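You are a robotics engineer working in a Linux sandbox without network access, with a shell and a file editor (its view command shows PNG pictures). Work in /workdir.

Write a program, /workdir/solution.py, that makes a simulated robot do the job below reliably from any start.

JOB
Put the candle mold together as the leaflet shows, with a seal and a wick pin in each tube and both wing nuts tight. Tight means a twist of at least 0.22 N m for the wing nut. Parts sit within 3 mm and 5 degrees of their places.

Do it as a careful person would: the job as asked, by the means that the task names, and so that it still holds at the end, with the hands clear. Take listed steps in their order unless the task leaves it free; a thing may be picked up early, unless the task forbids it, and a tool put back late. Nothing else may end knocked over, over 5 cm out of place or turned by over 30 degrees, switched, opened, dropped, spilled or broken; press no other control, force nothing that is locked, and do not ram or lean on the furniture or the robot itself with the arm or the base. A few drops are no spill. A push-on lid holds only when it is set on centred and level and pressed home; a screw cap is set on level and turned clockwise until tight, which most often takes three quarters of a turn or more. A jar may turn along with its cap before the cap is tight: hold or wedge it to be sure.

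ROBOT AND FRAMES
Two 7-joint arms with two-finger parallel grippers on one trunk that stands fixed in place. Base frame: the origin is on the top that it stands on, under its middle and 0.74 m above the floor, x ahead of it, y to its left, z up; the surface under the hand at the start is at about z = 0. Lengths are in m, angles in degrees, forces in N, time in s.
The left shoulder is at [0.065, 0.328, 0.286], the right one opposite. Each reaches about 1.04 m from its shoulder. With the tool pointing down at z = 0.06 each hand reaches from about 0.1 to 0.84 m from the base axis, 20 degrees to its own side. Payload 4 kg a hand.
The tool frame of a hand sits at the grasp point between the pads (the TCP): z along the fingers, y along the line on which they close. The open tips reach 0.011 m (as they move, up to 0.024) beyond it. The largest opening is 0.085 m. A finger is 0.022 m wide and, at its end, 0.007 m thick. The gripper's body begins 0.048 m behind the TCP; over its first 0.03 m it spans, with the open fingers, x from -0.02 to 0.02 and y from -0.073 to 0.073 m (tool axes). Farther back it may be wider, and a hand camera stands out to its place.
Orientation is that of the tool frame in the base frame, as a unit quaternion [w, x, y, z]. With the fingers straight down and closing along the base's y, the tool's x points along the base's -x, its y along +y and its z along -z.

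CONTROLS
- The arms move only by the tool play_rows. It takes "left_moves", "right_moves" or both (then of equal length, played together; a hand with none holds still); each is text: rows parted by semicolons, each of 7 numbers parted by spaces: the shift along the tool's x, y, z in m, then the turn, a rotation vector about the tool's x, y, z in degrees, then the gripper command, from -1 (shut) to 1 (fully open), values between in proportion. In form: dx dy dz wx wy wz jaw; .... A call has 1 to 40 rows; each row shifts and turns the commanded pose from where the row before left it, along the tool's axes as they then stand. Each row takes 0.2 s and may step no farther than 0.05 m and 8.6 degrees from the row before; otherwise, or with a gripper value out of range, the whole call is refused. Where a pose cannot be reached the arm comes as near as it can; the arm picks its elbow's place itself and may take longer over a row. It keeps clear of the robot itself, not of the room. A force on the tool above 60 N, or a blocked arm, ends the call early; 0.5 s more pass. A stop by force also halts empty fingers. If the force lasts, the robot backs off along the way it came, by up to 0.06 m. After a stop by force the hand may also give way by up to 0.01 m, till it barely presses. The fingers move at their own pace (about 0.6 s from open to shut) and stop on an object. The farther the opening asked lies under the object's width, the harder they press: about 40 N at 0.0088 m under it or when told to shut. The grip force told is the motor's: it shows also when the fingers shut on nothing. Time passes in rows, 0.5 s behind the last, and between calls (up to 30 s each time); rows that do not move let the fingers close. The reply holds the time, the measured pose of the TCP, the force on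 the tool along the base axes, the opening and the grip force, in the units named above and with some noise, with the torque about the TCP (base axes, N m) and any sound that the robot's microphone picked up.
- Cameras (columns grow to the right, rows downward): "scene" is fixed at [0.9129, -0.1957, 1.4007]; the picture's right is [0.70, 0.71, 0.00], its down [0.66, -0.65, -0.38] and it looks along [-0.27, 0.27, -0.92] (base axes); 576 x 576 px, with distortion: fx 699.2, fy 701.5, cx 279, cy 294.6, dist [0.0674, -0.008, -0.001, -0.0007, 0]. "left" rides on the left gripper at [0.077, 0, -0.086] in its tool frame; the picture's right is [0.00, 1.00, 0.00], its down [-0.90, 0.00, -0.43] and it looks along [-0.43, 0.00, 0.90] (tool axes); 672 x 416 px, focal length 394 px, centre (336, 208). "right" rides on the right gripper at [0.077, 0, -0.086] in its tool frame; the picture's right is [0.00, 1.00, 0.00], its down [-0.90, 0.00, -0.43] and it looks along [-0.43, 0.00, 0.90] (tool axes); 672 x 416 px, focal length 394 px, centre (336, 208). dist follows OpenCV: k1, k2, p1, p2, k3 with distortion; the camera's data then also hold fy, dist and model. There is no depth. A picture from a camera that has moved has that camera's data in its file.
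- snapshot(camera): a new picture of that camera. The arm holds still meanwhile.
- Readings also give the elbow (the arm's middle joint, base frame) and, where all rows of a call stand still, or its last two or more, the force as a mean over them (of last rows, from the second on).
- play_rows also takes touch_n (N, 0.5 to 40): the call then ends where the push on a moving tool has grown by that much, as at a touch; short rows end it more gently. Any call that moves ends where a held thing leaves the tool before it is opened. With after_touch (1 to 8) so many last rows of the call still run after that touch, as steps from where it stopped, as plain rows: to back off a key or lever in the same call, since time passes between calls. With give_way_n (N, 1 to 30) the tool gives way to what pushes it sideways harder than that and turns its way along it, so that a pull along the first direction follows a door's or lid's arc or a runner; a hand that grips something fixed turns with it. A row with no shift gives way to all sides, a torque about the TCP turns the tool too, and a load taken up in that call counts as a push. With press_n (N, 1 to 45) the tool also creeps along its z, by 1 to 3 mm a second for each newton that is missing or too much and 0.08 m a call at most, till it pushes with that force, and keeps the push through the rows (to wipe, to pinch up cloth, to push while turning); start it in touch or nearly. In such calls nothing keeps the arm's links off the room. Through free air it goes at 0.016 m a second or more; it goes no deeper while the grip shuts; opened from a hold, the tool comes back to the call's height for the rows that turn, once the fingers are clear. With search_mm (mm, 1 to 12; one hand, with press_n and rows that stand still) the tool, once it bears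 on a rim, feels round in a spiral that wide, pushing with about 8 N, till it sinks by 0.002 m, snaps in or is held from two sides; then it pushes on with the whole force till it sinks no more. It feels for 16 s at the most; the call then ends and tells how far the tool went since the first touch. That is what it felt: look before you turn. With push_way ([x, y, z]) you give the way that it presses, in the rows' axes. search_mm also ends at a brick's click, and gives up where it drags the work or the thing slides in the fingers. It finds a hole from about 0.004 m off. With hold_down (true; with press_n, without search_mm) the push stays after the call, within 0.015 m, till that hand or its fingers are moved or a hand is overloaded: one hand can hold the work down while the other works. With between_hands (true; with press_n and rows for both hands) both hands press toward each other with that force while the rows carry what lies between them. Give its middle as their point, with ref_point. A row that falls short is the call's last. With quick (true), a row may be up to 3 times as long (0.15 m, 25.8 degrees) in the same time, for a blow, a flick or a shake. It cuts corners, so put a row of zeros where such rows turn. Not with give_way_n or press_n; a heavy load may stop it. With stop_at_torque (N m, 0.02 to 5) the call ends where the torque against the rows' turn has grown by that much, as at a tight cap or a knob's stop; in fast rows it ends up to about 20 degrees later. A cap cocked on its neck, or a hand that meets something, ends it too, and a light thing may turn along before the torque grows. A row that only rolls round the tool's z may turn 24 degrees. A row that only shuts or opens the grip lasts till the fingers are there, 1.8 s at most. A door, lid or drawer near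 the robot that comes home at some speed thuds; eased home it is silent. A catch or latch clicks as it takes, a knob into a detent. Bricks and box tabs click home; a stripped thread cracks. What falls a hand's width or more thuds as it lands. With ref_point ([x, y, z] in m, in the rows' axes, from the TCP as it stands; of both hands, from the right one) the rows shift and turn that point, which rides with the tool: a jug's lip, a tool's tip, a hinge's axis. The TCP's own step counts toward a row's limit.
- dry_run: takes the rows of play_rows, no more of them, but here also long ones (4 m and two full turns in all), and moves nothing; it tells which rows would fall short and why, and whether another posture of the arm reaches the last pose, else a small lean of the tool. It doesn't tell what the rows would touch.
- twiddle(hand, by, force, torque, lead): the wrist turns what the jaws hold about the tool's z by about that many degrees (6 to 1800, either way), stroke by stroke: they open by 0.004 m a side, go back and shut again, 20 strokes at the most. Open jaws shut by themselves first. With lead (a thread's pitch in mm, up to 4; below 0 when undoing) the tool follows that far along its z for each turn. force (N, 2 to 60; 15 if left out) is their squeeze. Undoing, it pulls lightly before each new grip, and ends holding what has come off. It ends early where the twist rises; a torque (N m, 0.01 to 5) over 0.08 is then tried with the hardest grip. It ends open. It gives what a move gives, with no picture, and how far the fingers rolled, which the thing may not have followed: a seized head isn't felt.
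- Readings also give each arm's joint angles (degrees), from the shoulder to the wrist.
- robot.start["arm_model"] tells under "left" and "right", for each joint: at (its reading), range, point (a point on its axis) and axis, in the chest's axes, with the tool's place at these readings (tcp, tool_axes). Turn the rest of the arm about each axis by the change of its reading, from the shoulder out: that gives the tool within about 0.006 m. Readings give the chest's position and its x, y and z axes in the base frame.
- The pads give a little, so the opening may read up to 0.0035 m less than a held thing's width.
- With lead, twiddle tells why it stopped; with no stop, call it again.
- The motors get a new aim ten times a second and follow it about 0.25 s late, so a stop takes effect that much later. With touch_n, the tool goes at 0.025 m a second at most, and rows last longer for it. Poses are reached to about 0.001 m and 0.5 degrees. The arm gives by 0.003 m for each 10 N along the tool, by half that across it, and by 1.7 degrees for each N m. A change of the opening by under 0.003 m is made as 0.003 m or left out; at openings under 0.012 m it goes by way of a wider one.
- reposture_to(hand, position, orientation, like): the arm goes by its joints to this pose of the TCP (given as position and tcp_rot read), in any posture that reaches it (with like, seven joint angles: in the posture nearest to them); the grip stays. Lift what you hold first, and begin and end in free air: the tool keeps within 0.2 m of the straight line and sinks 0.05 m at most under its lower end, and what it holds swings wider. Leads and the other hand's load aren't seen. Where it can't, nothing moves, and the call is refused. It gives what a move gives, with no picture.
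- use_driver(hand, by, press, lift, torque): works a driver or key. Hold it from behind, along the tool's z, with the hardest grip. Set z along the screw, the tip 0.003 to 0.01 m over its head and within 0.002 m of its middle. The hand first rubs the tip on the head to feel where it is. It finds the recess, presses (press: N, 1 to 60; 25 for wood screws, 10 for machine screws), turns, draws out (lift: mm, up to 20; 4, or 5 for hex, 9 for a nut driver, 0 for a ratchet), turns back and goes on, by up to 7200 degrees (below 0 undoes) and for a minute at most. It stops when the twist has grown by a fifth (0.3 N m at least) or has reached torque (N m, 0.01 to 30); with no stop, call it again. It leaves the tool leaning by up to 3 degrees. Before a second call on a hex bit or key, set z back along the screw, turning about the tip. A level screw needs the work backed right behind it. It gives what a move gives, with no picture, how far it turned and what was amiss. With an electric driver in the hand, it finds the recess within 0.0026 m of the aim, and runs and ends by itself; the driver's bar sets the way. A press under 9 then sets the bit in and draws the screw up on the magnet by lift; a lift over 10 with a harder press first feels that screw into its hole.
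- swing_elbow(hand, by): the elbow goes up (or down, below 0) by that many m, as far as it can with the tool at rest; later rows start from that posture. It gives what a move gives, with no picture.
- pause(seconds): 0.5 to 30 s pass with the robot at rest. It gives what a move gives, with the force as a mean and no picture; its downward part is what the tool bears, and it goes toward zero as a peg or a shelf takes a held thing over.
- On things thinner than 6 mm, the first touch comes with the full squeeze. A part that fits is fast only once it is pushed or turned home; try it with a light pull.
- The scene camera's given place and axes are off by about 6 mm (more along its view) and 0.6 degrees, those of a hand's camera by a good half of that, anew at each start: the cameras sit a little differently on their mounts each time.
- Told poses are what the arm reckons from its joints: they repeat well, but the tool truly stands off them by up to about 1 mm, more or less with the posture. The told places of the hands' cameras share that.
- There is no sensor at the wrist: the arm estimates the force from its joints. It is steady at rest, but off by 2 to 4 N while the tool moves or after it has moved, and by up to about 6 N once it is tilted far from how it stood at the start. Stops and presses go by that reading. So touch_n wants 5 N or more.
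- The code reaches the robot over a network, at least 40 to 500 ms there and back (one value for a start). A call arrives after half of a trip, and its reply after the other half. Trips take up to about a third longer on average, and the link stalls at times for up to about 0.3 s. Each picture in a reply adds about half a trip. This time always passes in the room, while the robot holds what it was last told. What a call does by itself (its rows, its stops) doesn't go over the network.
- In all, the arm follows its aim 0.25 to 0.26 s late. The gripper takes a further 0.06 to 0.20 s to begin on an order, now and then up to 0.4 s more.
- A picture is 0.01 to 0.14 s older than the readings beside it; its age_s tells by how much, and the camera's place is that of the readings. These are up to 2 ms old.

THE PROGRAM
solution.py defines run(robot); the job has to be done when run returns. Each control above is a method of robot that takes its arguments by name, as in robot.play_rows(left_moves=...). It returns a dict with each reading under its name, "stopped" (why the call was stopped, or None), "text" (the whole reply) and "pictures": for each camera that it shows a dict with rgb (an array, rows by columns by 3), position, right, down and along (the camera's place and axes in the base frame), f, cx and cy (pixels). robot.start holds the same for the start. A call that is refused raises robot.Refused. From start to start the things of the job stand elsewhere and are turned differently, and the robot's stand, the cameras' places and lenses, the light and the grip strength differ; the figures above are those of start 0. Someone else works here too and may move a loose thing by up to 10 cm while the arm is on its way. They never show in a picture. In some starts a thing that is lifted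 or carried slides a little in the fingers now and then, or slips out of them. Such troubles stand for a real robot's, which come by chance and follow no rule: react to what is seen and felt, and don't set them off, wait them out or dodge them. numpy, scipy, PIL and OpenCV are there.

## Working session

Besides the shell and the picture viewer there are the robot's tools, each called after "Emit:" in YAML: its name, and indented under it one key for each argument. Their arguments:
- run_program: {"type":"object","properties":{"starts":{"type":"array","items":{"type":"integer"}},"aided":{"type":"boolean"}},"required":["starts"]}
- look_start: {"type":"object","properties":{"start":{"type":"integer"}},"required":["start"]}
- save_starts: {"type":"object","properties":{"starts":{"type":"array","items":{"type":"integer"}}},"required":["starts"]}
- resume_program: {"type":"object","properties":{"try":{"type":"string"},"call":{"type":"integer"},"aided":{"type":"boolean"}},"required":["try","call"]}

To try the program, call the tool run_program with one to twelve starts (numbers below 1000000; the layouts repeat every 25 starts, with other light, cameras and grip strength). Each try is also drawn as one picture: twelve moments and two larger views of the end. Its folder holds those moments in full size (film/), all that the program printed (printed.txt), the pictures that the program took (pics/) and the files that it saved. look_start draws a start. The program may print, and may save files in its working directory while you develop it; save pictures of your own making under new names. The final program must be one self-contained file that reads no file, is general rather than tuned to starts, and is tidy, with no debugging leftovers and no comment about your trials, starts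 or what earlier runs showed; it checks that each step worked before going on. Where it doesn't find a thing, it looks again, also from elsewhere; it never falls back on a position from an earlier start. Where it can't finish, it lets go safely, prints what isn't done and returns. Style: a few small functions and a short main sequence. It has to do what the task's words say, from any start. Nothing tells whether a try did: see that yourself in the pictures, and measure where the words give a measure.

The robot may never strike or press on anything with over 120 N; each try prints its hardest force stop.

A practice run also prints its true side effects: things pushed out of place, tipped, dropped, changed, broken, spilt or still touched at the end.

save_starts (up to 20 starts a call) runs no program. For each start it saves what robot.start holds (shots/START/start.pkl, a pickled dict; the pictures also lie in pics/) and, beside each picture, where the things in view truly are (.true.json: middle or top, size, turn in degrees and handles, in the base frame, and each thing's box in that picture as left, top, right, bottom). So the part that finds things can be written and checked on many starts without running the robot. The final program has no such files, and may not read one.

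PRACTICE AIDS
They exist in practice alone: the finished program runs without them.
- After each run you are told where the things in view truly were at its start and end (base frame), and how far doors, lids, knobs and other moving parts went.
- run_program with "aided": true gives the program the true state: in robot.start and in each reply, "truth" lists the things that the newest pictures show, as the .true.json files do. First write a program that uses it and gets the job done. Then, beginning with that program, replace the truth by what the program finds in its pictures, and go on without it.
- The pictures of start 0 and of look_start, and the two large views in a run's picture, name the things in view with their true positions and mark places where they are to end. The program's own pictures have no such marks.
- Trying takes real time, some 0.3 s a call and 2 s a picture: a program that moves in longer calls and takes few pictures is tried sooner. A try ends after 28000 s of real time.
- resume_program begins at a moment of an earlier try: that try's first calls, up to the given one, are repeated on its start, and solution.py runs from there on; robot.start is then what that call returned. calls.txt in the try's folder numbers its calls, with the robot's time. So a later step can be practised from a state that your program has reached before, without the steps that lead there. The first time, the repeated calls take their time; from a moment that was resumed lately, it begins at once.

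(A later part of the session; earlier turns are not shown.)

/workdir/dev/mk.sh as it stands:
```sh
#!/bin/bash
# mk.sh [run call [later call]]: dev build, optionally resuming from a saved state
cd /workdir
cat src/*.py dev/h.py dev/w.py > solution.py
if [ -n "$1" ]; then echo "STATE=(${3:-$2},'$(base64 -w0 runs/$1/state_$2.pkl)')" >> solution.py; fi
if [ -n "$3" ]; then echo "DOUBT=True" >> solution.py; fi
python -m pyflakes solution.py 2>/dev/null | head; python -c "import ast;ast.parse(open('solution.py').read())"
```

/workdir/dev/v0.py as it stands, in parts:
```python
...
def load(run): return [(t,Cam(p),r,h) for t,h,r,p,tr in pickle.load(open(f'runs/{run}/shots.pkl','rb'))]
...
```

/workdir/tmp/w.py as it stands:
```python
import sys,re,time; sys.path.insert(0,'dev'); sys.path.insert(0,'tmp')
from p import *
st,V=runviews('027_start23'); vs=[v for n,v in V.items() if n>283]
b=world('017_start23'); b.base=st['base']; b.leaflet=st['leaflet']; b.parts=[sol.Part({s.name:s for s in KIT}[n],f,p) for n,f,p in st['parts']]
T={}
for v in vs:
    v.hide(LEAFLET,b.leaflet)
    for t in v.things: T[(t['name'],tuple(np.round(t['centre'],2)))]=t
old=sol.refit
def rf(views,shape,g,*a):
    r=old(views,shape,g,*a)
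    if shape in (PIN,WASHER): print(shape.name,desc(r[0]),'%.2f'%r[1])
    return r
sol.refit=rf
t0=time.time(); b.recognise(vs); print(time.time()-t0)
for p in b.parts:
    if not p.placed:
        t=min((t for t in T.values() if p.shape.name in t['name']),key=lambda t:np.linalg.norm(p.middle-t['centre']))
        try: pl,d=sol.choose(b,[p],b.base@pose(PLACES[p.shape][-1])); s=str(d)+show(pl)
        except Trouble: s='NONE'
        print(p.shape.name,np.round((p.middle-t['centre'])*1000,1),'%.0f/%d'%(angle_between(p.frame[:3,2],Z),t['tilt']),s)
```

```bash
cd /workdir && ls runs/040_start115 | head -20 && python -c "
import pickle,numpy as np
np.set_printoptions(precision=1,suppress=True,linewidth=200)
b,rec=pickle.load(open('runs/040_start115/rec.pkl','rb'))
print(len(rec))
for k,r in enumerate(rec):
    c,i,v,old,lean,err,w,new,t0,t1=r
    nxt=rec[k+4][3] if k+4<len(rec) else new*np.nan
    n=lambda a:np.linalg.norm(a[:2])*1000
    print(c,i,v,'lean',lean[:2]*1000,'err',err[:2]*1000,'w %.1f'%(w*1000),'new',new[:2]*1000,'%.1f'%n(new),'later %.1f'%n(nxt), t1 and t1[0])
"
```

```text
calls.txt
dev.txt
film
film.png
log.pkl
pics
printed.txt
rec.pkl
solution.py
100
0 0 (4, 3, 0.002) lean [ 6.2 -6.3] err [-1.9  1.9] w 20.0 new [-1.5  4.4] 4.6 later 5.6 2
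0 1 (0.9, 3, 0.002) lean [-7.9  0. ] err [2.7 0.3] w 14.8 new [ 3.  -0.2] 3.0 later 3.6 1
0 2 (0.9, 3.8, 0.002) lean [5.9 6.7] err [-2.3 -2.8] w 14.8 new [-8.1  1.6] 8.2 later 4.0 2
0 3 (0.9, 2.2, 0.002) lean [ 2.6 -7.1] err [-0.4  2. ] w 14.8 new [-6.3  0. ] 6.3 later 7.5 3
1 0 (0.9, 3, 0.002) lean [-1.1  5.5] err [ 0.1 -3.6] w 14.8 new [-4.1 -4.6] 6.2 later 7.7 3
1 1 (0.9, 3.8, 0.002) lean [ 6.7 -2.2] err [-3.4  1.1] w 14.8 new [-5.5 -3.1] 6.3 later 7.3 3
1 2 (0.9, 2.2, 0.002) lean [-7.4  2.5] err [ 1.9 -1. ] w 14.8 new [ 2.9 -1.1] 3.1 later 3.8 1
1 3 (0.9, 3, 0.02) lean [-7.4 -0.8] err [3.2 0.3] w 14.8 new [ 3.6 -0.6] 3.6 later 4.5 1
2 0 (0.9, 3.8, 0.002) lean [-5.8 -5.1] err [2.9 2.1] w 14.8 new [2.7 2.2] 3.5 later 4.6 2
2 1 (0.9, 2.2, 0.002) lean [-5.8 -4.4] err [2.  1.3] w 14.8 new [2.8 0.9] 2.9 later 3.1 1
2 2 (0.9, 3, 0.02) lean [ 2.9 -5.8] err [-1.4  2.6] w 14.8 new [-2.2  2.7] 3.5 later 4.5 1
2 3 (4, 3, 0.002) lean [-6.9  0.9] err [ 3.5 -0.9] w 20.9 new [ 3.4 -2.4] 4.1 later 8.4 4
3 0 (0.9, 2.2, 0.002) lean [8.1 2.8] err [-2.  -1.5] w 14.8 new [-3.  -0.7] 3.1 later 2.4 1
3 1 (0.9, 3, 0.02) lean [-8.3  0.3] err [2.5 0.3] w 14.8 new [2.8 0.1] 2.8 later 3.5 1
3 2 (4, 3, 0.002) lean [-4.8  7.8] err [ 1.3 -2.3] w 20.9 new [ 2.9 -2.2] 3.6 later 4.1 1
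3 3 (0.9, 3, 0.002) lean [ 3.8 -7.5] err [-0.9  2.4] w 14.8 new [-7.4  0.9] 7.5 later 7.7 4
4 0 (0.9, 3, 0.02) lean [-3.9  8.1] err [ 1.3 -2.6] w 14.8 new [ 1.6 -2.8] 3.2 later 3.6 1
4 1 (4, 3, 0.002) lean [-5.8  9.8] err [ 1.6 -3. ] w 20.9 new [-3.6 -6.3] 7.3 later 7.5 4
4 2 (0.9, 3, 0.002) lean [-5.7  7.5] err [ 1.2 -1.9] w 14.8 new [-3.7 -6.9] 7.8 later 7.9 4
4 3 (0.9, 3.8, 0.002) lean [-7.6  0.8] err [4.2 0.1] w 14.8 new [ 4.4 -3.8] 5.8 later 7.3 2
5 0 (4, 3, 0.002) lean [3.5 8.3] err [-0.8 -3. ] w 20.9 new [-0.3 -3.7] 3.7 later 3.7 2
5 1 (0.9, 3, 0.002) lean [-4.3 -6.1] err [2.  2.4] w 14.8 new [3.4 1.8] 3.9 later 3.9 1
5 2 (0.9, 3.8, 0.002) lean [-3.2 -7.2] err [2.5 3.3] w 14.8 new [-0.6  5.2] 5.3 later 6.0 2
5 3 (0.9, 2.2, 0.002) lean [ 4.9 -5.4] err [-0.9  1.4] w 14.8 new [-1.5  1.6] 2.2 later 2.1 1
6 0 (0.9, 3, 0.002) lean [ 3.  -7.8] err [-0.8  2.5] w 14.8 new [-1.3  2.9] 3.1 later 4.1 1
6 1 (0.9, 3.8, 0.002) lean [-1.5  6.8] err [ 0.6 -3.8] w 14.4 new [ 1.2 -3.8] 4.0 later 4.5 2
6 2 (0.9, 2.2, 0.002) lean [-0.4  6. ] err [ 0.4 -2.8] w 14.4 new [-4.1 -3.4] 5.3 later 6.9 2
6 3 (0.9, 3, 0.02) lean [ 6.4 -1.4] err [-2.8  0.9] w 14.4 new [-3.1  1.7] 3.6 later 4.4 2
7 0 (0.9, 3.8, 0.002) lean [ 8.7 -0.9] err [-4.   0.3] w 14.4 new [-4.5  1.1] 4.7 later 6.0 2
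7 1 (0.9, 2.2, 0.002) lean [-6.5  4.6] err [ 1.4 -1.2] w 14.4 new [-2.2 -7.6] 8.0 later 8.2 4
7 2 (0.9, 3, 0.02) lean [-5.6 -4. ] err [2.7 2.7] w 14.4 new [3.4 2.2] 4.1 later 5.3 2
7 3 (4, 3, 0.002) lean [-3.2  8.8] err [ 0.1 -2.8] w 20.3 new [ 0.8 -2.6] 2.7 later 3.2 1
8 0 (0.9, 2.2, 0.002) lean [-5.4  2.6] err [ 1.3 -1.2] w 14.4 new [-0.6 -5.5] 5.5 later 5.4 2
8 1 (0.9, 3, 0.02) lean [-2.8 -7.7] err [0.8 2.6] w 14.4 new [-0.6  3.8] 3.8 later 4.0 2
8 2 (4, 3, 0.002) lean [3.9 3.7] err [-2.  -2.7] w 20.3 new [-5.3 -0.5] 5.3 later 6.5 2
8 3 (0.9, 3, 0.002) lean [ 6.5 -2.2] err [-2.   1.1] w 14.4 new [-2.7  2.3] 3.6 later 5.1 2
9 0 (0.9, 3, 0.02) lean [-0.1 -5.4] err [0.5 2.3] w 14.4 new [-0.4  4.4] 4.4 later 4.3 2
9 1 (4, 3, 0.002) lean [-7.8  1.6] err [ 3.4 -0.6] w 20.3 new [ 3.9 -0.3] 3.9 later 4.3 1
9 2 (0.9, 3, 0.002) lean [-6.5  0.2] err [ 3.  -0.4] w 14.4 new [ 3.1 -4.1] 5.2 later 5.7 2
9 3 (0.9, 3.8, 0.002) lean [-1.5  4.9] err [ 1.  -3.5] w 14.4 new [-1.8 -4.6] 4.9 later 6.2 2
10 0 (4, 3, 0.002) lean [-8.1 -2.7] err [2.9 0.5] w 20.3 new [ 3.7 -1.9] 4.2 later 5.2 2
10 1 (0.9, 3, 0.002) lean [ 0.9 -6.5] err [-1.1  3.2] w 14.4 new [-2.2  3.6] 4.2 later 5.1 2
10 2 (0.9, 3.8, 0.002) lean [ 4.8 -3.1] err [-2.5  1.3] w 14.4 new [-4.9  2.2] 5.3 later 8.0 4
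10 3 (0.9, 2.2, 0.002) lean [-2.7 -5.6] err [0.9 1.7] w 14.4 new [-1.2  3.2] 3.5 later 4.1 1
11 0 (0.9, 3, 0.002) lean [ 3.9 -3.5] err [-1.8  2. ] w 14.4 new [-0.4  4.5] 4.6 later 4.0 2
11 1 (0.9, 3.8, 0.002) lean [-2.2  4.6] err [ 1.2 -3.6] w 14.4 new [-4.2 -6.4] 7.7 later 7.7 4
11 2 (0.9, 2.2, 0.002) lean [-7.5 -2.8] err [2.3 0.8] w 14.4 new [2.4 1.3] 2.7 later 3.1 1
11 3 (0.9, 3, 0.02) lean [ 8.2 -3.7] err [-2.3  1. ] w 14.4 new [-2.   6.3] 6.6 later 5.2 2
12 0 (0.9, 3.8, 0.002) lean [8.5 1.8] err [-4.1 -0.6] w 14.4 new [-4.9  0.2] 4.9 later 5.2 2
12 1 (0.9, 2.2, 0.002) lean [-4.  -6.6] err [1.  2.4] w 14.4 new [0.5 2.9] 2.9 later 4.3 1
12 2 (0.9, 3, 0.02) lean [-7.7  3.3] err [ 2.7 -0.1] w 14.4 new [ 2.9 -0.7] 3.0 later 4.0 1
12 3 (4, 3, 0.002) lean [-5.1 -1.3] err [3.2 1.1] w 21.2 new [ 4.9 -3.7] 6.1 later 7.5 2
13 0 (0.9, 2.2, 0.002) lean [-4.9  1.8] err [ 1.8 -0.7] w 14.4 new [ 1.1 -4.8] 4.9 later 5.3 2
13 1 (0.9, 3, 0.02) lean [5.6 2.3] err [-2.4 -1.2] w 14.4 new [-3.9 -1.5] 4.2 later 4.0 2
13 2 (4, 3, 0.002) lean [ 4.8 -6.7] err [-1.8  1.3] w 21.2 new [-2.1  2.2] 3.0 later 2.5 1
13 3 (0.9, 3, 0.002) lean [ 4.7 -5.9] err [-1.6  1.6] w 14.4 new [-1.  3.] 3.2 later 3.5 1
14 0 (0.9, 3, 0.02) lean [ 1.6 -5.1] err [-1.   1.9] w 14.4 new [-0.7  3.6] 3.7 later 4.8 1
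14 1 (4, 3, 0.002) lean [-7.  -3.4] err [2.6 1.3] w 21.2 new [2.9 1.8] 3.4 later 4.0 1
14 2 (0.9, 3, 0.002) lean [ 2.2 -7.7] err [-0.8  2.7] w 14.0 new [0.9 3.7] 3.8 later 5.5 1
14 3 (0.9, 3.8, 0.002) lean [-7.5 -1.4] err [4.2 0.5] w 14.0 new [4.7 0.5] 4.7 later 5.5 2
15 0 (4, 3, 0.002) lean [-3.7 -7.1] err [1.3 2.7] w 21.2 new [3.9 2.4] 4.5 later 3.9 1
15 1 (0.9, 3, 0.002) lean [5.1 7.2] err [-2.1 -2.6] w 14.0 new [-1.8 -3.2] 3.7 later 3.7 2
15 2 (0.9, 3.8, 0.002) lean [3.6 4.1] err [-2.3 -2.7] w 14.0 new [-3.1 -2.8] 4.1 later 4.3 2
15 3 (0.9, 2.2, 0.002) lean [5.4 0.5] err [-2.2 -0.2] w 14.0 new [-3.2  7.8] 8.4 later 8.7 4
16 0 (0.9, 3, 0.002) lean [-6.7 -4.6] err [2.7 1.5] w 14.0 new [ 7.  -5.3] 8.7 later 8.6 4
16 1 (0.9, 3.8, 0.002) lean [ 1.5 -8.8] err [-0.7  3.2] w 14.0 new [-2.5  4.4] 5.0 later 6.2 2
16 2 (0.9, 2.2, 0.002) lean [ 3.6 -2.9] err [-2.7  1.3] w 14.0 new [-6.9 -3.6] 7.8 later 7.9 4
16 3 (0.9, 3, 0.02) lean [-3.2  8.1] err [ 1.  -3.5] w 14.0 new [ 1.4 -3.8] 4.0 later 4.3 2
17 0 (0.9, 3.8, 0.002) lean [ 6.3 -5.8] err [-3.   3.1] w 14.0 new [-2.5  4.2] 4.9 later 5.5 2
17 1 (0.9, 2.2, 0.002) lean [-2.7  5.6] err [ 0.5 -2.1] w 14.0 new [-4.4 -4.6] 6.4 later 7.5 3
17 2 (0.9, 3, 0.02) lean [-6.7 -4.2] err [2.4 1.7] w 15.1 new [2.8 1.2] 3.0 later 4.0 1
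17 3 (4, 3, 0.002) lean [-3.2  7. ] err [ 0.8 -3.2] w 21.2 new [8.7 0.2] 8.7 later 8.9 4
18 0 (0.9, 2.2, 0.002) lean [-2.5  4.9] err [ 0.9 -0.8] w 15.1 new [ 3.7 -0.4] 3.7 later 3.9 1
18 1 (0.9, 3, 0.02) lean [-5.8 -4.7] err [2.2 1.8] w 15.1 new [-1.5  6.8] 7.0 later 3.5 1
18 2 (4, 3, 0.002) lean [ 4.9 -6.6] err [-1.7  1.9] w 21.2 new [-1.4  3.3] 3.5 later 3.5 1
18 3 (0.9, 3, 0.002) lean [ 8.9 -0.3] err [-2.4  0.2] w 15.1 new [-3.3  1. ] 3.5 later 3.8 2
19 0 (0.9, 3, 0.02) lean [ 6.1 -6.4] err [-1.6  2. ] w 15.1 new [-3.   2.3] 3.8 later 4.2 1
19 1 (4, 3, 0.002) lean [-7.5  4.4] err [ 2.4 -2. ] w 21.2 new [ 3.7 -1.8] 4.1 later 4.1 1
19 2 (0.9, 3, 0.002) lean [-2.1  8.8] err [ 0.5 -2.8] w 15.1 new [ 2.  -2.5] 3.2 later 4.4 2
19 3 (0.9, 3.8, 0.002) lean [-6.2 -4.9] err [3.1 2.3] w 15.1 new [4.1 0.8] 4.1 later 4.7 2
20 0 (4, 3, 0.002) lean [-3.4 -7.5] err [0.9 2. ] w 21.2 new [0.2 3.2] 3.2 later 3.7 1
20 1 (0.9, 3, 0.002) lean [-4.8  6.1] err [ 1.9 -1.6] w 15.1 new [ 4.6 -1.1] 4.7 later 9.3 4
20 2 (0.9, 3.8, 0.002) lean [2.5 9.2] err [-0.4 -4.2] w 15.1 new [-1.3 -4.5] 4.7 later 5.4 2
20 3 (0.9, 2.2, 0.002) lean [-2.7 -6.9] err [1.2 2.1] w 14.8 new [ 8.3 -0.5] 8.3 later 8.9 4
21 0 (0.9, 3, 0.002) lean [ 8.4 -1.8] err [-3.   0.2] w 14.8 new [-4.  -0.2] 4.0 later 3.3 2
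21 1 (0.9, 3.8, 0.002) lean [8.4 4.1] err [-4.  -1.8] w 14.8 new [-7.7  5. ] 9.2 later 5.1 2
21 2 (0.9, 2.2, 0.002) lean [-0.1 -5.4] err [0.1 2.3] w 14.8 new [4.2 2.7] 5.0 later 5.3 2
21 3 (0.9, 3, 0.02) lean [ 8.5 -2.4] err [-2.9  0.6] w 14.8 new [-2.7  1.8] 3.3 later 4.3 1
22 0 (0.9, 3.8, 0.002) lean [-6.8 -0.6] err [3.6 0.2] w 14.8 new [4.2 0.3] 4.2 later 5.1 2
22 1 (0.9, 2.2, 0.002) lean [-5.1 -0. ] err [ 1.9 -0.1] w 14.8 new [2.9 0.9] 3.0 later 4.1 1
22 2 (0.9, 3, 0.02) lean [4.4 2.9] err [-2.5 -1. ] w 14.8 new [-3.7 -3.6] 5.2 later 5.7 2
22 3 (4, 3, 0.002) lean [ 7.1 -5.4] err [-2.6  1.9] w 20.9 new [-5.5 -0.2] 5.5 later 5.0 2
23 0 (0.9, 2.2, 0.002) lean [5.1 0.2] err [-1.3 -0.3] w 14.8 new [-2.2  3.2] 3.9 later 5.0 2
23 1 (0.9, 3, 0.02) lean [-5.3 -6. ] err [2.6 2.7] w 14.8 new [2.8 3.4] 4.4 later 5.1 2
23 2 (4, 3, 0.002) lean [-3.2 -4.7] err [2.3 2.7] w 20.9 new [5.5 0.9] 5.6 later 6.7 3
23 3 (0.9, 3, 0.002) lean [-5.   0.2] err [3.3 0.1] w 14.8 new [4.  0.2] 4.0 later 7.7 3
24 0 (0.9, 3, 0.02) lean [-2.   4.6] err [ 1.  -2.4] w 14.8 new [ 2.1 -4. ] 4.5 later nan 2
24 1 (4, 3, 0.002) lean [2.7 4.4] err [-1.  -2.5] w 20.9 new [-2.6 -7.5] 8.0 later nan 4
24 2 (0.9, 3, 0.002) lean [6.7 0.2] err [-2.8 -1.7] w 14.8 new [-3.5 -2.4] 4.2 later nan 2
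24 3 (0.9, 3.8, 0.002) lean [ 4.5 -6.3] err [-1.4  3.5] w 14.8 new [-7.6 -0.3] 7.6 later nan 4
```

```bash
cd /workdir && cat > tmp/ex.py <<'E'
import pickle,numpy as np,sys,collections
np.set_printoptions(precision=1,suppress=True,linewidth=200)
b,rec=pickle.load(open(sys.argv[1]+'/rec.pkl','rb'))
n=lambda a:np.linalg.norm(a[:2])*1000
D=collections.defaultdict(list)
for k,r in enumerate(rec):
    c,i,v,old,lean,err,w,new,t0,t1=r
    if k+4<len(rec): D[v].append((n(new),n(rec[k+4][3]),rec[k+4][8][0] if rec[k+4][8] else np.nan))
for v,a in D.items():
    a=np.array(a); print(v,len(a),'new<4.8: %d'%(a[:,0]<4.8).sum(),'later<4.8: %d'%(a[:,1]<4.8).sum(),'later<5.8: %d'%(a[:,1]<5.8).sum(), np.sort(a[:,1]), np.sort(a[:,2]))
print(rec[0][8],rec[0][9])
E
python tmp/ex.py runs/040_start115; grep -n "PIN\b" src/b_shapes.py src/g_plan.py src/f_bench.py | head -20; grep -n "SEAL =" -A6 src/b_shapes.py
```

```text
(4, 3, 0.002) 19 new<4.8: 13 later<4.8: 10 later<5.8: 13 [2.5 3.2 3.5 3.7 3.7 3.9 4.  4.1 4.1 4.3 5.  5.2 5.6 6.5 6.7 7.5 7.5 8.4 8.9] [1. 1. 1. 1. 1. 2. 2. 2. 2. 2. 2. 2. 3. 3. 3. 3. 4. 4. 4.]
(0.9, 3, 0.002) 19 new<4.8: 14 later<4.8: 9 later<5.8: 13 [3.3 3.5 3.6 3.7 3.8 3.9 4.  4.1 4.4 5.1 5.1 5.5 5.7 7.7 7.7 7.7 7.9 8.6 9.3] [1. 1. 1. 2. 2. 2. 2. 2. 2. 2. 2. 2. 2. 3. 4. 4. 4. 4. 4.]
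(0.9, 3.8, 0.002) 19 new<4.8: 8 later<4.8: 5 later<5.8: 11 [4.  4.3 4.5 4.6 4.7 5.1 5.1 5.2 5.4 5.5 5.5 6.  6.  6.2 6.2 7.3 7.3 7.7 8. ] [2. 2. 2. 2. 2. 2. 2. 2. 2. 2. 3. 3. 3. 3. 3. 3. 4. 4. 4.]
(0.9, 2.2, 0.002) 20 new<4.8: 10 later<4.8: 9 later<5.8: 13 [2.1 2.4 3.1 3.1 3.8 3.9 4.1 4.1 4.3 5.  5.3 5.3 5.4 6.9 7.5 7.5 7.9 8.2 8.7 8.9] [1. 1. 1. 1. 1. 1. 2. 2. 2. 2. 2. 2. 3. 3. 4. 4. 4. 4. 4. 4.]
(0.9, 3, 0.02) 19 new<4.8: 16 later<4.8: 15 later<5.8: 19 [3.5 3.5 3.6 4.  4.  4.  4.  4.2 4.3 4.3 4.3 4.4 4.5 4.5 4.8 5.1 5.2 5.3 5.7] [1. 1. 1. 1. 2. 2. 2. 2. 2. 2. 2. 2. 2. 2. 2. 2. 2. 3. 3.]
(4, [0.43, 0.115, 0.091]) (2, [0.426, 0.12, 0.091])
src/b_shapes.py:38:PIN = Shape("wick pin", "brass", [lathe((6.2, 121.3), (6.4, 121.6), (6.4, 134.3), (4.8, 136))], trim=[lathe((1, 0), (2, 3), (2, 121.3))])
src/b_shapes.py:39:WHOLE_PIN = Shape("wick pin", "steel", PIN.solids + PIN.trim)
src/b_shapes.py:51:KIT = {SEAL: 4, PIN: 4, TUBE: 4, PAN: 1, WASHER: 2, NUT: 2}
src/b_shapes.py:53:PLACES = {SEAL: block(CUPS, (0,), (14,)), PIN: block(CUPS, (0,), (14,)), TUBE: block(CUPS, (0,), (17.2,)),
src/g_plan.py:36:HOLDS = {SEAL: Hold(10.8, (3.8, 2), 34.6, 3.6), PIN: Hold(127.8, (7.3, 5, 3), 12.8), TUBE: Hold(87.5, (12.5, 7), 40),
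src/g_plan.py:41:STANDING = {SEAL: (0, 40, 60), PIN: (), TUBE: (0,), PAN: (0,), WASHER: (0,), NUT: (0,)}
src/g_plan.py:42:LYING = {PIN: 88, TUBE: 90, NUT: 97}
src/g_plan.py:196:    elif shape in (PIN, TUBE):
36:SEAL = Shape("seal", "red", [lathe((18.5, 0), (19.8, 1.5), (19.8, 3)), lathe((17.15, 3), (17.15, 14.6), (14.8, 17.5))],
37-             [(0, 0, 17.5, 4.4, 1, 1)])
38-PIN = Shape("wick pin", "brass", [lathe((6.2, 121.3), (6.4, 121.6), (6.4, 134.3), (4.8, 136))], trim=[lathe((1, 0), (2, 3), (2, 121.3))])
39-WHOLE_PIN = Shape("wick pin", "steel", PIN.solids + PIN.trim)
40-TUBE = Shape("tube", "steel", [lathe((20, 0), (20, 100))],
41-             [(0, 0, z, r, way, hole) for z, way in ((0, -1), (100, 1)) for r, hole in ((20, -1), (17.8, 1))])
42-PAN = Shape("pan", "copper", [block((-155, 155), (-27, 27), (0, 3)), block((-116, 116), (-27, 27), (0, 15))],
```

```bash
cd /workdir && cat src/e_arm.py
```

```text
# ---------------------------------------------------------------- room to move

CELL = 2 * MM
MARGINS = (2 * MM, 4 * MM, 8 * MM, 14 * MM, 24 * MM)
CEILING = 0.16
HEADROOM = 0.02


class Ground:
    """The heights of all things as seen from above, widened by each of MARGINS."""

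    def __init__(self, solids):
        heights = np.zeros((850, 1000), np.float32)
        for solid in sorted(solids, key=lambda solid: solid[:, 2].max()):
            cv2.fillConvexPoly(heights, cv2.convexHull(self.cells(solid)[:, ::-1].copy()), float(solid[:, 2].max()))
        self.maps = []
        for more in np.diff(MARGINS, prepend=0):
            heights = cv2.dilate(heights, cv2.getStructuringElement(cv2.MORPH_ELLIPSE, (2 * round(more / CELL) + 1,) * 2))
            self.maps.append(heights)

    @staticmethod
    def cells(points):
        return np.clip((points[..., :2] + (0.4, 1.0)) / CELL + 0.5, 0, (849, 999)).astype(np.int32)

    def heights(self, points, level):
        cells = self.cells(points)
        return self.maps[level][cells[..., 0], cells[..., 1]]

    def clearance(self, points):
        """The widest margin with which the points can come straight down to where they are; else 0."""
        free = 0.0
        for level, margin in enumerate(MARGINS):
            points = points[points[:, 2] < self.heights(points, -1)]
            if np.any(points[:, 2] < self.heights(points, level)):
                break
            free = margin
        return free

    def rise(self, points):
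        """How far the points have to go up to travel safely."""
        return np.max(np.maximum(self.heights(points, -1), CEILING) + HEADROOM - points[:, 2])


# ---------------------------------------------------------------- an arm

OPEN = 0.085
STILL = np.zeros(6)


def balls(start, end, radius, count):
    """A row of balls (x, y, z, radius)."""
    return np.linspace([*start, radius], [*end, radius], count)


class Arm:
    """One arm with its gripper and camera."""

    def __init__(self, robot, side):
        self.robot, self.side = robot, side
        model = robot.start["arm_model"][side]
        joints = np.array([*model["point"], model["tcp"]]) + robot.start["chest position"]
        self.shoulder = np.append(joints[0, :2], joints[1, 2])
        self.upper, self.fore, self.hand = np.linalg.norm(np.diff(joints[1::2], axis=0), axis=1)
        self.read(robot.start)
        picture = robot.start["pictures"][side]
        self.mount = inverse(self.pose) @ camera_frame(picture)
        self.tint = white_balance(picture)
        self.correction = np.eye(4)
        self.gap = OPEN
        self.load = self.grip = self.plan = None
        self.obstacles = balls(*MAST, 0.03, 30)
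        self.mishaps = []

    def read(self, reply):
        axes = Rotation.from_quat(np.roll(reply[self.side + "_tcp_rot"], -1)).as_matrix()
        self.pose = pose(reply[self.side + "_position"], axes)
        self.opening = reply[self.side + "_gripper_width"]
        self.force = np.array(reply[self.side + "_wrist_force"])
        self.elbow = np.array(reply[self.side + "_elbow"])
        self.angles = reply[self.side + "_joint angles"]
        self.stopped = reply["stopped"]

    def text(self, rows):
        jaw = 2 * self.gap / OPEN - 1
        return {self.side + "_moves": ";".join(" ".join(f"{value:.6f}" for value in (*row, jaw)) for row in rows)}

    def play(self, rows, **options):
        """Plays the rows; without options, being stopped is trouble."""
        for first in range(0, len(rows), 40):
            self.read(self.robot.play_rows(**self.text(rows[first:first + 40]), **options))
            if self.stopped and not options:
                raise Trouble(f"the {self.side} arm was stopped: {self.stopped}")
            if self.stopped:
                break

    def rows(self, goals, pace=0.045, swing=8.4):
        rows, here = [], self.pose
        for goal in goals:
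            shift, roll = goal[:3, 3] - here[:3, 3], rotation_between(here, goal)
            count = int(max(np.linalg.norm(shift) / pace, np.linalg.norm(roll) / swing)) + 1
            for k in range(count):
                axes = here[:3, :3] @ Rotation.from_rotvec(roll * k / count, degrees=True).as_matrix()
                rows.append(np.append(shift @ axes, roll) / count)
            here = goal
        return rows

    def move(self, *goals, pace=0.045, **options):
        """Goes straight from pose to pose and comes to rest."""
        self.play(self.rows(goals, pace) + [STILL], **options)

    def is_at(self, goal, distance, degrees):
        return np.linalg.norm((self.pose - goal)[:3, 3]) < distance and twist(self.pose, goal) < degrees

    def settle(self, goal):
        """Goes to a pose in free air, as exactly as it can."""
        for _ in range(3):
            self.move(goal, pace=0.01)
            if self.is_at(goal, 0.5 * MM, 0.3):
                break

    def feel(self, goal, force=8, pace=0.02):
        """Goes toward a pose until something is in the way; returns how far above it the tool stays."""
        self.move(goal, pace=pace, touch_n=force)
        return self.pose[2, 3] - goal[2, 3]

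    def lower(self, goal):
        """Goes over a pose and gently down to it; nothing should be in the way."""
        over = shifted(goal, Z * max(self.pose[2, 3] - goal[2, 3], 0))
        if not self.is_at(over, 1.5 * MM, 1):
            self.move(over, pace=0.02)
        for _ in range(2 * self.is_at(over, 6 * MM, 3)):
            if self.feel(goal) < 2 * MM and self.is_at(goal, 5 * MM, 3):
                return
        self.mishaps.append(goal)
        raise Trouble(f"something is in the {self.side} hand's way")

    def lift(self, by):
        self.move(shifted(self.pose, Z * by), pace=0.015)

    def jaws(self, gap):
        self.gap = gap
        self.play([STILL])

    def look(self):
        picture = self.robot.snapshot(camera=self.side)["pictures"][self.side]
        view = View(picture, self.tint, self.correction)
        self.pose = view.told @ inverse(self.mount)
        view.hide(finger_solids(self.opening), self.pose)
        return view

    def polar(self, frame):
        """A pose as radius, bearing and height about the shoulder, and the tool's two leans and its roll."""
        offset = frame[:3, 3] - self.shoulder
        local = turn(Z, -heading(offset)) @ pose(axes=frame[:3, :3])
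        swing = aligning(-Z, local[:3, 2])
        return np.array([np.hypot(*offset[:2]), heading(offset), frame[2, 3],
                         *rotation_between(np.eye(4), swing)[:2], heading((inverse(swing) @ local)[:3, 0])])

    def from_polar(self, radius, bearing, height, sideways, inward, roll):
        swing = nudge([radius, 0, height, *np.radians([sideways, inward, 0])])
        return pose([*self.shoulder[:2], 0]) @ turn(Z, bearing) @ swing @ tool_pose((0, 0, 0), roll)

    def joints(self, frame):
        """The wrist, and the elbow at its highest, for this pose of the tool."""
        wrist = frame[:3, 3] - self.hand * frame[:3, 2]
        span, way = np.linalg.norm(wrist - self.shoulder), unit(wrist - self.shoulder)
        along = min((self.upper ** 2 - self.fore ** 2 + span ** 2) / (2 * span), self.upper)
        return wrist, self.shoulder + along * way + np.sqrt(self.upper ** 2 - along ** 2) * unit(Z - way * way[2])

    def reaches(self, frame):
        wrist, elbow = self.joints(frame)
        across = unit(np.cross(wrist - self.shoulder, Z))
        elbow_ahead = (elbow - self.shoulder) @ np.cross(Z, across)
        if elbow_ahead < 0.03 or not 0.27 < np.linalg.norm(wrist - self.shoulder) < self.upper + self.fore - 0.012:
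            return False
        hinge = np.cross(frame[:3, 2], unit(wrist - elbow))
        return (hinge @ across > 0.25 and angle_between(wrist - elbow, frame[:3, 2]) < 108
                and angle_between(hinge, frame[:3, 1]) < 155 and abs(self.polar(frame)[5]) < 150 and self.is_clear(frame))

    def body(self, frame):
        """Balls that cover the arm and the hand for this pose of the tool."""
        wrist, elbow = self.joints(frame)
        return np.vstack([balls(self.shoulder * (1, 1, 0), self.shoulder, 0.05, 8),
                          balls(self.shoulder, 0.75 * self.shoulder + 0.25 * elbow, 0.08, 3),
                          balls(self.shoulder, elbow, 0.06, 10), balls(elbow, wrist, 0.06, 8),
                          np.c_[carry(frame, HAND_BALLS[:, :3]), HAND_BALLS[:, 3]]])

    def is_clear(self, frame):
        body = self.body(frame)
        return np.all(cdist(body[:, :3], self.obstacles[:, :3]) > body[:, 3:] + self.obstacles[:, 3])

    def dislike(self, frame):
        """How awkward a pose is; one that has led to trouble is worse."""
        troubles = sum(apart(frame[:3, 3], bad[:3, 3]) < 0.025 and twist(frame, bad) < 25 for bad in self.mishaps)
        return angle_between(frame[:3, 2], -Z) / 60 + abs(self.polar(frame)[5]) / 200 + 2 * troubles

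    def links(self, frame):
        """Points along the underside of the upper arm and the forearm."""
        wrist, elbow = self.joints(frame)
        spine = np.vstack([np.linspace(self.shoulder, elbow, 15)[5:], np.linspace(elbow, wrist, 12)])
        across = 0.04 * unit(np.cross(wrist - self.shoulder, Z))
        return np.vstack([spine - 0.06 * Z, spine - 0.05 * Z + across, spine - 0.05 * Z - across])

    def cloud(self):
        """Points all over the hand and what it holds, in the tool frame."""
        if self.load is None:
            return hand_cloud(0.0, OPEN)
        return np.vstack([hand_cloud(0.0, OPEN), carry(self.grip, part_cloud(self.load.shape))])

    def arc(self, a, b):
        """Poses a row apart between two polar poses, without the first."""
        length = np.linalg.norm([a[0] - b[0], np.radians(a[1] - b[1]) * max(a[0], b[0]), a[2] - b[2]])
        turning = np.linalg.norm([*(a - b)[3:5], a[1] + a[5] - b[1] - b[5]])
        return [self.from_polar(*c) for c in np.linspace(a, b, int(max(length / 0.042, turning / 7.8)) + 2)[1:]]

    def route(self, start, goal, ground, cloud):
        """Poses that lead up from the start, round the shoulder above all things, and to the goal or above it."""
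        a, b = (self.polar(shifted(end, Z * max(ground.rise(carry(end, cloud)), 0))) for end in (start, goal))
        poses = self.arc(a, b)
        if not all(map(self.is_clear, poses)):
            c, d = (np.array([min(end[0], 0.52), np.clip(end[1], -65, 65), *end[2:]]) for end in (a, b))
            poses = self.arc(a, c) + self.arc(c, d) + self.arc(d, b)
        poses.insert(0, self.from_polar(*a))
        rises = np.pad([ground.rise(carry(frame, cloud)) for frame in poses], 1)
        return [shifted(frame, Z * max(*rises[k:k + 3], 0)) for k, frame in enumerate(poses)]

    def travel(self, goal, ground):
        """Goes to the goal or, where that lies low, to a safe height above it."""
        if abs(self.angles[2]) > 75 and self.load is None:
            self.unwind()
        poses = self.route(self.pose, goal, ground, self.cloud())
        climb = [poses[0]] * 2 if poses[0][2, 3] > self.pose[2, 3] + 0.02 else []
        self.glide(climb + poses[1:])

    def glide(self, poses):
        """Goes through poses that lie close together; turning the tool lowers the elbow, so it stops to raise that."""
        while poses:
            sway = [abs(self.polar(frame) - self.polar(self.pose)) @ (0, 0, 0, 1 / 15, 0, 1 / 130) for frame in poses]
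            count = next((k + 1 for k in range(len(poses)) if sway[k] > 1), len(poses))
            self.move(*poses[:count])
            self.raise_elbow()
            poses = poses[count:]

    def raise_elbow(self):
        if self.joints(self.pose)[1][2] - self.elbow[2] > 0.025:
            self.read(self.robot.swing_elbow(hand=self.side, by=0.3))

    def home(self):
        return self.from_polar(0.45, np.copysign(85, self.shoulder[1]), 0.42, 0, 0, 0)

    def unwind(self):
        """Goes up and home in the plain posture, with the elbow high."""
        self.move(shifted(self.pose, Z * max(0.4 - self.pose[2, 3], 0)))
        bearing = -abs(self.polar(self.home())[1])
        self.read(self.robot.reposture_to(hand=self.side, position=self.home()[:3, 3].tolist(),
                                          orientation=quaternion(self.home()), like=[bearing, 20, 0, 80, 0, 80, 0]))

    def viewpoints(self, target, distance, ground, sideways=(0,)):
        """The safe poses from which the camera sees the target from this far, or a little farther."""
        found = []
        for leans in product(sideways, (20, 0, -20, -40), range(-120, 121, 30)):
            axes = self.from_polar(0, heading(target - self.shoulder), 0, *leans)
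            camera = axes @ self.mount
            frame = shifted(axes, target - carry(camera, distance * Z))
            more = max(ground.rise(carry(frame, self.cloud())), 0) / max(-camera[2, 2], 0.1)
            frame = shifted(frame, -more * camera[:3, 2])
            sight = np.linspace(target, carry(frame, self.mount[:3, 3]), 12)[7:]
            if (camera[2, 2] < -0.72 and more < 0.13 and self.reaches(frame)
                    and ground.rise(carry(frame, self.cloud())) < MM
                    and ground.clearance(np.vstack([self.links(frame), sight])) == MARGINS[-1]):
                found.append(frame)
        return found if len(found) > 1 or len(sideways) > 1 else self.viewpoints(target, distance, ground, (0, -22, 22))

    def tour(self, targets, count, distance, ground):
        """Takes pictures that show the targets, and the room just above them, from as many sides as can be."""
        aims = 0.8 * targets + 0.2 * targets.mean(axis=0)
        stops = [frame for aim in aims for frame in self.viewpoints(aim, distance, ground)]
        if not stops:
            return []
        cameras = np.array(stops) @ self.mount
        rays = np.vstack([targets, targets + 0.1 * Z]) - cameras[:, None, :3, 3]
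        right, down, depth = np.moveaxis(rays @ cameras[:, :3, :3], -1, 0)
        rays /= np.linalg.norm(rays, axis=2, keepdims=True)
        worth = (abs(right) < 0.72 * depth) & (abs(down + 0.1 * depth) < 0.34 * depth)
        worth = worth * distance / np.maximum(depth, distance) * np.clip(-rays[..., 2] - 0.5, 0, 0.35)
        rolls, roll = np.array([self.polar(frame)[5] for frame in stops]), self.polar(self.pose)[5]
        chosen = []
        for _ in range(count):
            best = np.argmax(worth.sum(axis=1) / (1 + abs(rolls - roll) / 1000))
            chosen.append(best)
            novelty = 0.6 * np.minimum(np.linalg.norm(rays - rays[best], axis=2) / 0.7, 1) + 0.01
            worth = worth * np.where(worth[best] > 0, novelty, 1)
        views = []
        while chosen:
            here = self.polar(self.pose)
            nearest = min(chosen, key=lambda k: np.linalg.norm((self.polar(stops[k]) - here) * (200, 2, 0, 1, 1, 1)))
            chosen.remove(nearest)
            self.travel(stops[nearest], ground)
            views.append(self.look())
        return views
```

```bash
cd /workdir && dev/mk.sh 039_start115 933 && sed -i 's/^SEED=.*/SEED=2; CYCLES=21; VARIANTS=[(0.9,2.2,.02),(0.9,1.4,.02),(4,2.6,.02),(0.9,0.6,.02),(0.9,2.8,.02)]/' tmp/exp_pin.py && cat tmp/exp_pin.py >> solution.py
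```

```text
(no output)
```

Emit:
resume_program:
  try: "039_start115"
  call: 933
  aided: true

```text
start 115: the program ran to its end; ended at 4367 s after 1245 calls; force stops 0; side effects: none; picture: runs/041_start115/film.png
truly, at the start (base frame, m): mold tube middle [0.239, -0.048, 0.059], turned -89.0 degrees; rubber seal middle [0.064, -0.155, 0.009], turned -69.0 degrees; wick pin middle [0.289, -0.089, 0.077], turned 44.0 degrees; mold tube middle [0.171, -0.084, 0.059], turned 44.0 degrees; rubber seal middle [0.114, -0.219, 0.009], turned -15.0 degrees; wick pin middle [0.231, -0.147, 0.077], turned 44.0 degrees; mold tube middle [0.512, 0.306, 0.059], turned -179.0 degrees; rubber seal middle [0.732, 0.15, 0.013], turned 119.0 degrees; wick pin middle [0.599, 0.208, 0.077], turned 44.0 degrees; mold tube middle [0.492, 0.417, 0.019], turned 43.0 degrees; rubber seal middle [0.805, 0.185, 0.009], turned 139.0 degrees; wick pin middle [0.656, 0.262, 0.077], turned 44.0 degrees; pouring pan middle [0.503, 0.014, 0.025], turned -122.0 degrees; fiber washer middle [0.207, -0.216, 0.021], turned 44.0 degrees; fiber washer middle [0.728, 0.281, 0.021], turned 44.0 degrees; wing nut middle [0.286, -0.2, 0.015], turned 87.0 degrees
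truly, at the end (base frame, m): mold tube middle [0.385, 0.078, 0.076], turned -127.0 degrees; wick pin middle [0.345, 0.04, 0.091], turned 54.0 degrees; mold tube middle [0.427, 0.118, 0.076], turned 27.0 degrees; rubber seal middle [0.427, 0.118, 0.032], turned -49.0 degrees; wick pin middle [0.468, 0.156, 0.091], turned 78.0 degrees; mold tube middle [0.342, 0.038, 0.076], turned -179.0 degrees; rubber seal middle [0.343, 0.038, 0.032], turned 44.0 degrees; wick pin middle [0.384, 0.077, 0.091], turned 29.0 degrees; mold tube middle [0.469, 0.157, 0.076], turned -106.0 degrees; wick pin middle [0.429, 0.12, 0.091], turned 25.0 degrees; pouring pan middle [0.407, 0.098, 0.134], turned 43.0 degrees; fiber washer middle [0.306, 0.003, 0.132], turned -14.0 degrees; fiber washer middle [0.506, 0.193, 0.132], turned 17.0 degrees; wing nut middle [0.506, 0.193, 0.145], turned -82.0 degrees; wing nut middle [0.306, 0.003, 0.145], turned 68.0 degrees
The mold is together and both wing nuts are tight.
```

```bash
cd /workdir && python tmp/ex.py runs/041_start115; cat > tmp/ex2.py <<'E'
import pickle,numpy as np,sys,collections
np.set_printoptions(precision=1,suppress=True,linewidth=200)
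T=np.array([[.385,.078],[.427,.118],[.3425,.038],[.469,.157]])
n=lambda a:np.linalg.norm(a[:2])*1000
P=[];D=collections.defaultdict(list)
for run in sys.argv[1:]:
  b,rec=pickle.load(open(run+'/rec.pkl','rb'))
  for k,r in enumerate(rec):
    c,i,v,old,lean,err,w,new,t0,t1=r
    off=lambda t:min(np.linalg.norm(T-np.array(t[1][:2]),axis=1))*1000
    if t0:P.append((n(old),off(t0),0))
    if t1:P.append((n(new),off(t1),1))
    if k+4<len(rec) and rec[k+4][8]: D[v].append(off(rec[k+4][8]))
P=np.array(P)
for lo,hi in [(0,2),(2,3),(3,4),(4,4.4),(4.4,4.8),(4.8,5.4),(5.4,6),(6,7),(7,12)]:
    q=P[(P[:,0]>=lo)&(P[:,0]<hi)]; print(lo,hi,len(q),q[:,1].mean().round(1) if len(q) else 0,np.sort(q[:,1])[-5:],(q[:,1]>3).sum())
for v,a in D.items(): print(v,np.sort(a))
E
python tmp/ex2.py runs/040_start115 runs/041_start115
```

```text
(0.9, 2.2, 0.02) 16 new<4.8: 15 later<4.8: 13 later<5.8: 15 [2.5 2.6 2.6 2.7 3.4 3.5 3.5 3.7 3.8 3.9 4.4 4.4 4.7 4.9 5.5 5.8] [1. 1. 1. 1. 1. 1. 1. 1. 2. 2. 2. 2. 2. 2. 2. 2.]
(0.9, 1.4, 0.02) 16 new<4.8: 12 later<4.8: 11 later<5.8: 14 [1.6 1.8 2.4 2.4 2.5 2.6 2.7 3.  3.1 3.7 4.6 5.  5.  5.8 6.3 6.8] [0. 1. 1. 1. 1. 1. 1. 2. 2. 2. 2. 2. 3. 3. 3. 3.]
(4, 2.6, 0.02) 16 new<4.8: 10 later<4.8: 7 later<5.8: 11 [3.2 3.3 3.4 3.7 3.8 3.9 4.7 4.8 4.9 5.5 5.6 7.6 8.2 8.2 8.9 9.1] [1. 1. 1. 1. 1. 2. 2. 2. 2. 2. 3. 3. 4. 4. 4. 4.]
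(0.9, 0.6, 0.02) 16 new<4.8: 10 later<4.8: 5 later<5.8: 9 [1.7 1.8 2.8 2.9 4.6 5.1 5.3 5.4 5.8 6.2 6.3 6.6 6.9 7.4 9.  9.1] [1. 1. 1. 2. 2. 2. 2. 2. 3. 3. 3. 3. 3. 3. 4. 4.]
(0.9, 2.8, 0.02) 16 new<4.8: 13 later<4.8: 10 later<5.8: 14 [3.  3.6 3.8 3.8 3.9 4.1 4.1 4.2 4.3 4.3 5.1 5.1 5.5 5.5 6.  6.5] [1. 1. 2. 2. 2. 2. 2. 2. 2. 2. 2. 2. 3. 3. 3. 3.]
(4, [0.43, 0.115, 0.091]) (1, [0.426, 0.119, 0.091])
0 2 10 1.3 [1.4 1.4 1.4 1.4 1.5] 0
2 3 37 1.5 [2.  2.1 2.2 2.2 2.2] 0
3 4 106 1.8 [2.5 2.8 3.2 3.6 4.5] 3
4 4.4 42 2.1 [2.5 2.5 3.  3.2 4.1] 3
4.4 4.8 28 2.3 [2.8 3.  3.  3.2 4.5] 4
4.8 5.4 40 2.7 [3.2 3.2 3.2 3.2 4. ] 13
5.4 6 22 2.7 [3.  3.  3.2 3.4 3.6] 6
6 7 23 3.0 [3.6 3.6 3.6 3.6 4.2] 15
7 12 60 3.6 [4.3 5.  5.  5.  5.1] 48
(4, 3, 0.002) [1.1 1.4 1.4 1.8 2.  2.  2.  2.  2.2 2.2 2.5 2.8 2.8 3.  3.5 3.5 3.6 4.  4.1]
(0.9, 3, 0.002) [1.4 1.4 1.4 2.  2.  2.2 2.2 2.2 2.2 2.5 2.5 2.5 3.2 3.6 4.  4.2 4.2 4.3 5. ]
(0.9, 3.8, 0.002) [2.  2.  2.  2.1 2.2 2.2 2.5 2.5 2.8 3.  3.  3.  3.2 3.6 3.6 3.6 3.6 3.6 4. ]
(0.9, 2.2, 0.002) [1.  1.4 1.4 1.8 1.8 2.2 2.2 2.2 2.2 2.7 2.8 3.  3.2 3.2 3.6 3.6 3.6 4.  4.1 4.1]
(0.9, 3, 0.02) [1.4 1.4 1.8 1.8 1.8 2.  2.  2.  2.2 2.2 2.2 2.2 2.2 2.2 2.5 3.  3.2 3.2 3.4]
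(0.9, 2.2, 0.02) [1.  1.  1.1 1.4 1.4 1.4 1.4 1.4 1.8 2.  2.1 2.5 2.8 2.8 3.  3.2]
(0.9, 1.4, 0.02) [1.4 1.4 1.4 1.4 1.5 1.5 2.  2.1 2.2 2.2 2.2 2.5 2.8 2.8 2.8 2.8]
(4, 2.6, 0.02) [1.  1.  2.  2.2 2.2 2.2 2.2 2.2 2.5 3.  3.2 3.2 4.  4.  4.2 5. ]
(0.9, 0.6, 0.02) [1.1 1.4 1.4 2.  2.1 2.2 2.7 3.  3.2 3.2 3.5 3.6 3.6 4.2 4.2 5. ]
(0.9, 2.8, 0.02) [1.4 1.4 1.4 1.8 2.  2.  2.2 2.2 2.2 2.2 2.2 2.5 2.5 3.  3.2 3.4]
```

```bash
cd /workdir && uptime; nproc; for r in 040 041; do ls -l --time-style=full-iso runs/${r}_start115 | awk '{print $7,$9}'; ls -l --time-style=full-iso runs/${r}_start115/pics | awk '{print $7,$9}' | sed -n '2p;10p;50p;100p;$p'; sed -n '933p;$p' runs/${r}_start115/calls.txt | cut -c1-100; done; ls -ld --time-style=full-iso runs/039* | awk '{print $7,$9}'; python -c "
import time,numpy as np
t=time.time();s=0
for i in range(10**7): s+=i
print(time.time()-t)"
```

```text
 00:43:41 up 1 day,  3:56,  0 users,  load average: 0.00, 0.01, 0.00
2
 
00:00:00.000000000 calls.txt
21:13:53.152013591 dev.txt
21:17:07.685845082 film
00:00:00.000000000 film.png
21:13:53.152013591 log.pkl
21:13:44.020872874 pics
21:13:44.105712831 printed.txt
21:13:44.105712831 rec.pkl
17:40:38.409224113 solution.py
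00:00:00.000000000 1000_left.json
00:00:00.000000000 1015_left.json
00:00:00.000000000 1106_left.json
00:00:00.000000000 1216_left.json
00:00:00.000000000 997_left.png
933 2005.9 s snapshot
2379 4854.1 s play_rows
 
00:00:00.000000000 calls.txt
00:40:50.468962623 dev.txt
00:43:07.931973571 film
00:00:00.000000000 film.png
00:40:50.468962623 log.pkl
00:40:42.413709659 pics
00:40:42.469497863 printed.txt
00:40:42.469497863 rec.pkl
21:28:23.233845702 solution.py
00:00:00.000000000 1000_left.json
00:00:00.000000000 1016_left.json
00:00:00.000000000 1103_left.json
00:00:00.000000000 1213_left.json
00:00:00.000000000 997_left.png
933 2005.9 s snapshot
2178 4366.9 s play_rows
17:14:43.469149778 runs/039_start100
17:20:34.193166544 runs/039_start101
17:13:33.445146430 runs/039_start103
17:34:31.285206563 runs/039_start106
17:12:52.645144479 runs/039_start109
17:22:11.313171187 runs/039_start111
17:14:33.385149296 runs/039_start114
17:14:02.565147822 runs/039_start115
17:28:43.177189921 runs/039_start116
17:13:20.229145798 runs/039_start119
17:25:09.005179682 runs/039_start121
0.6203100681304932
```

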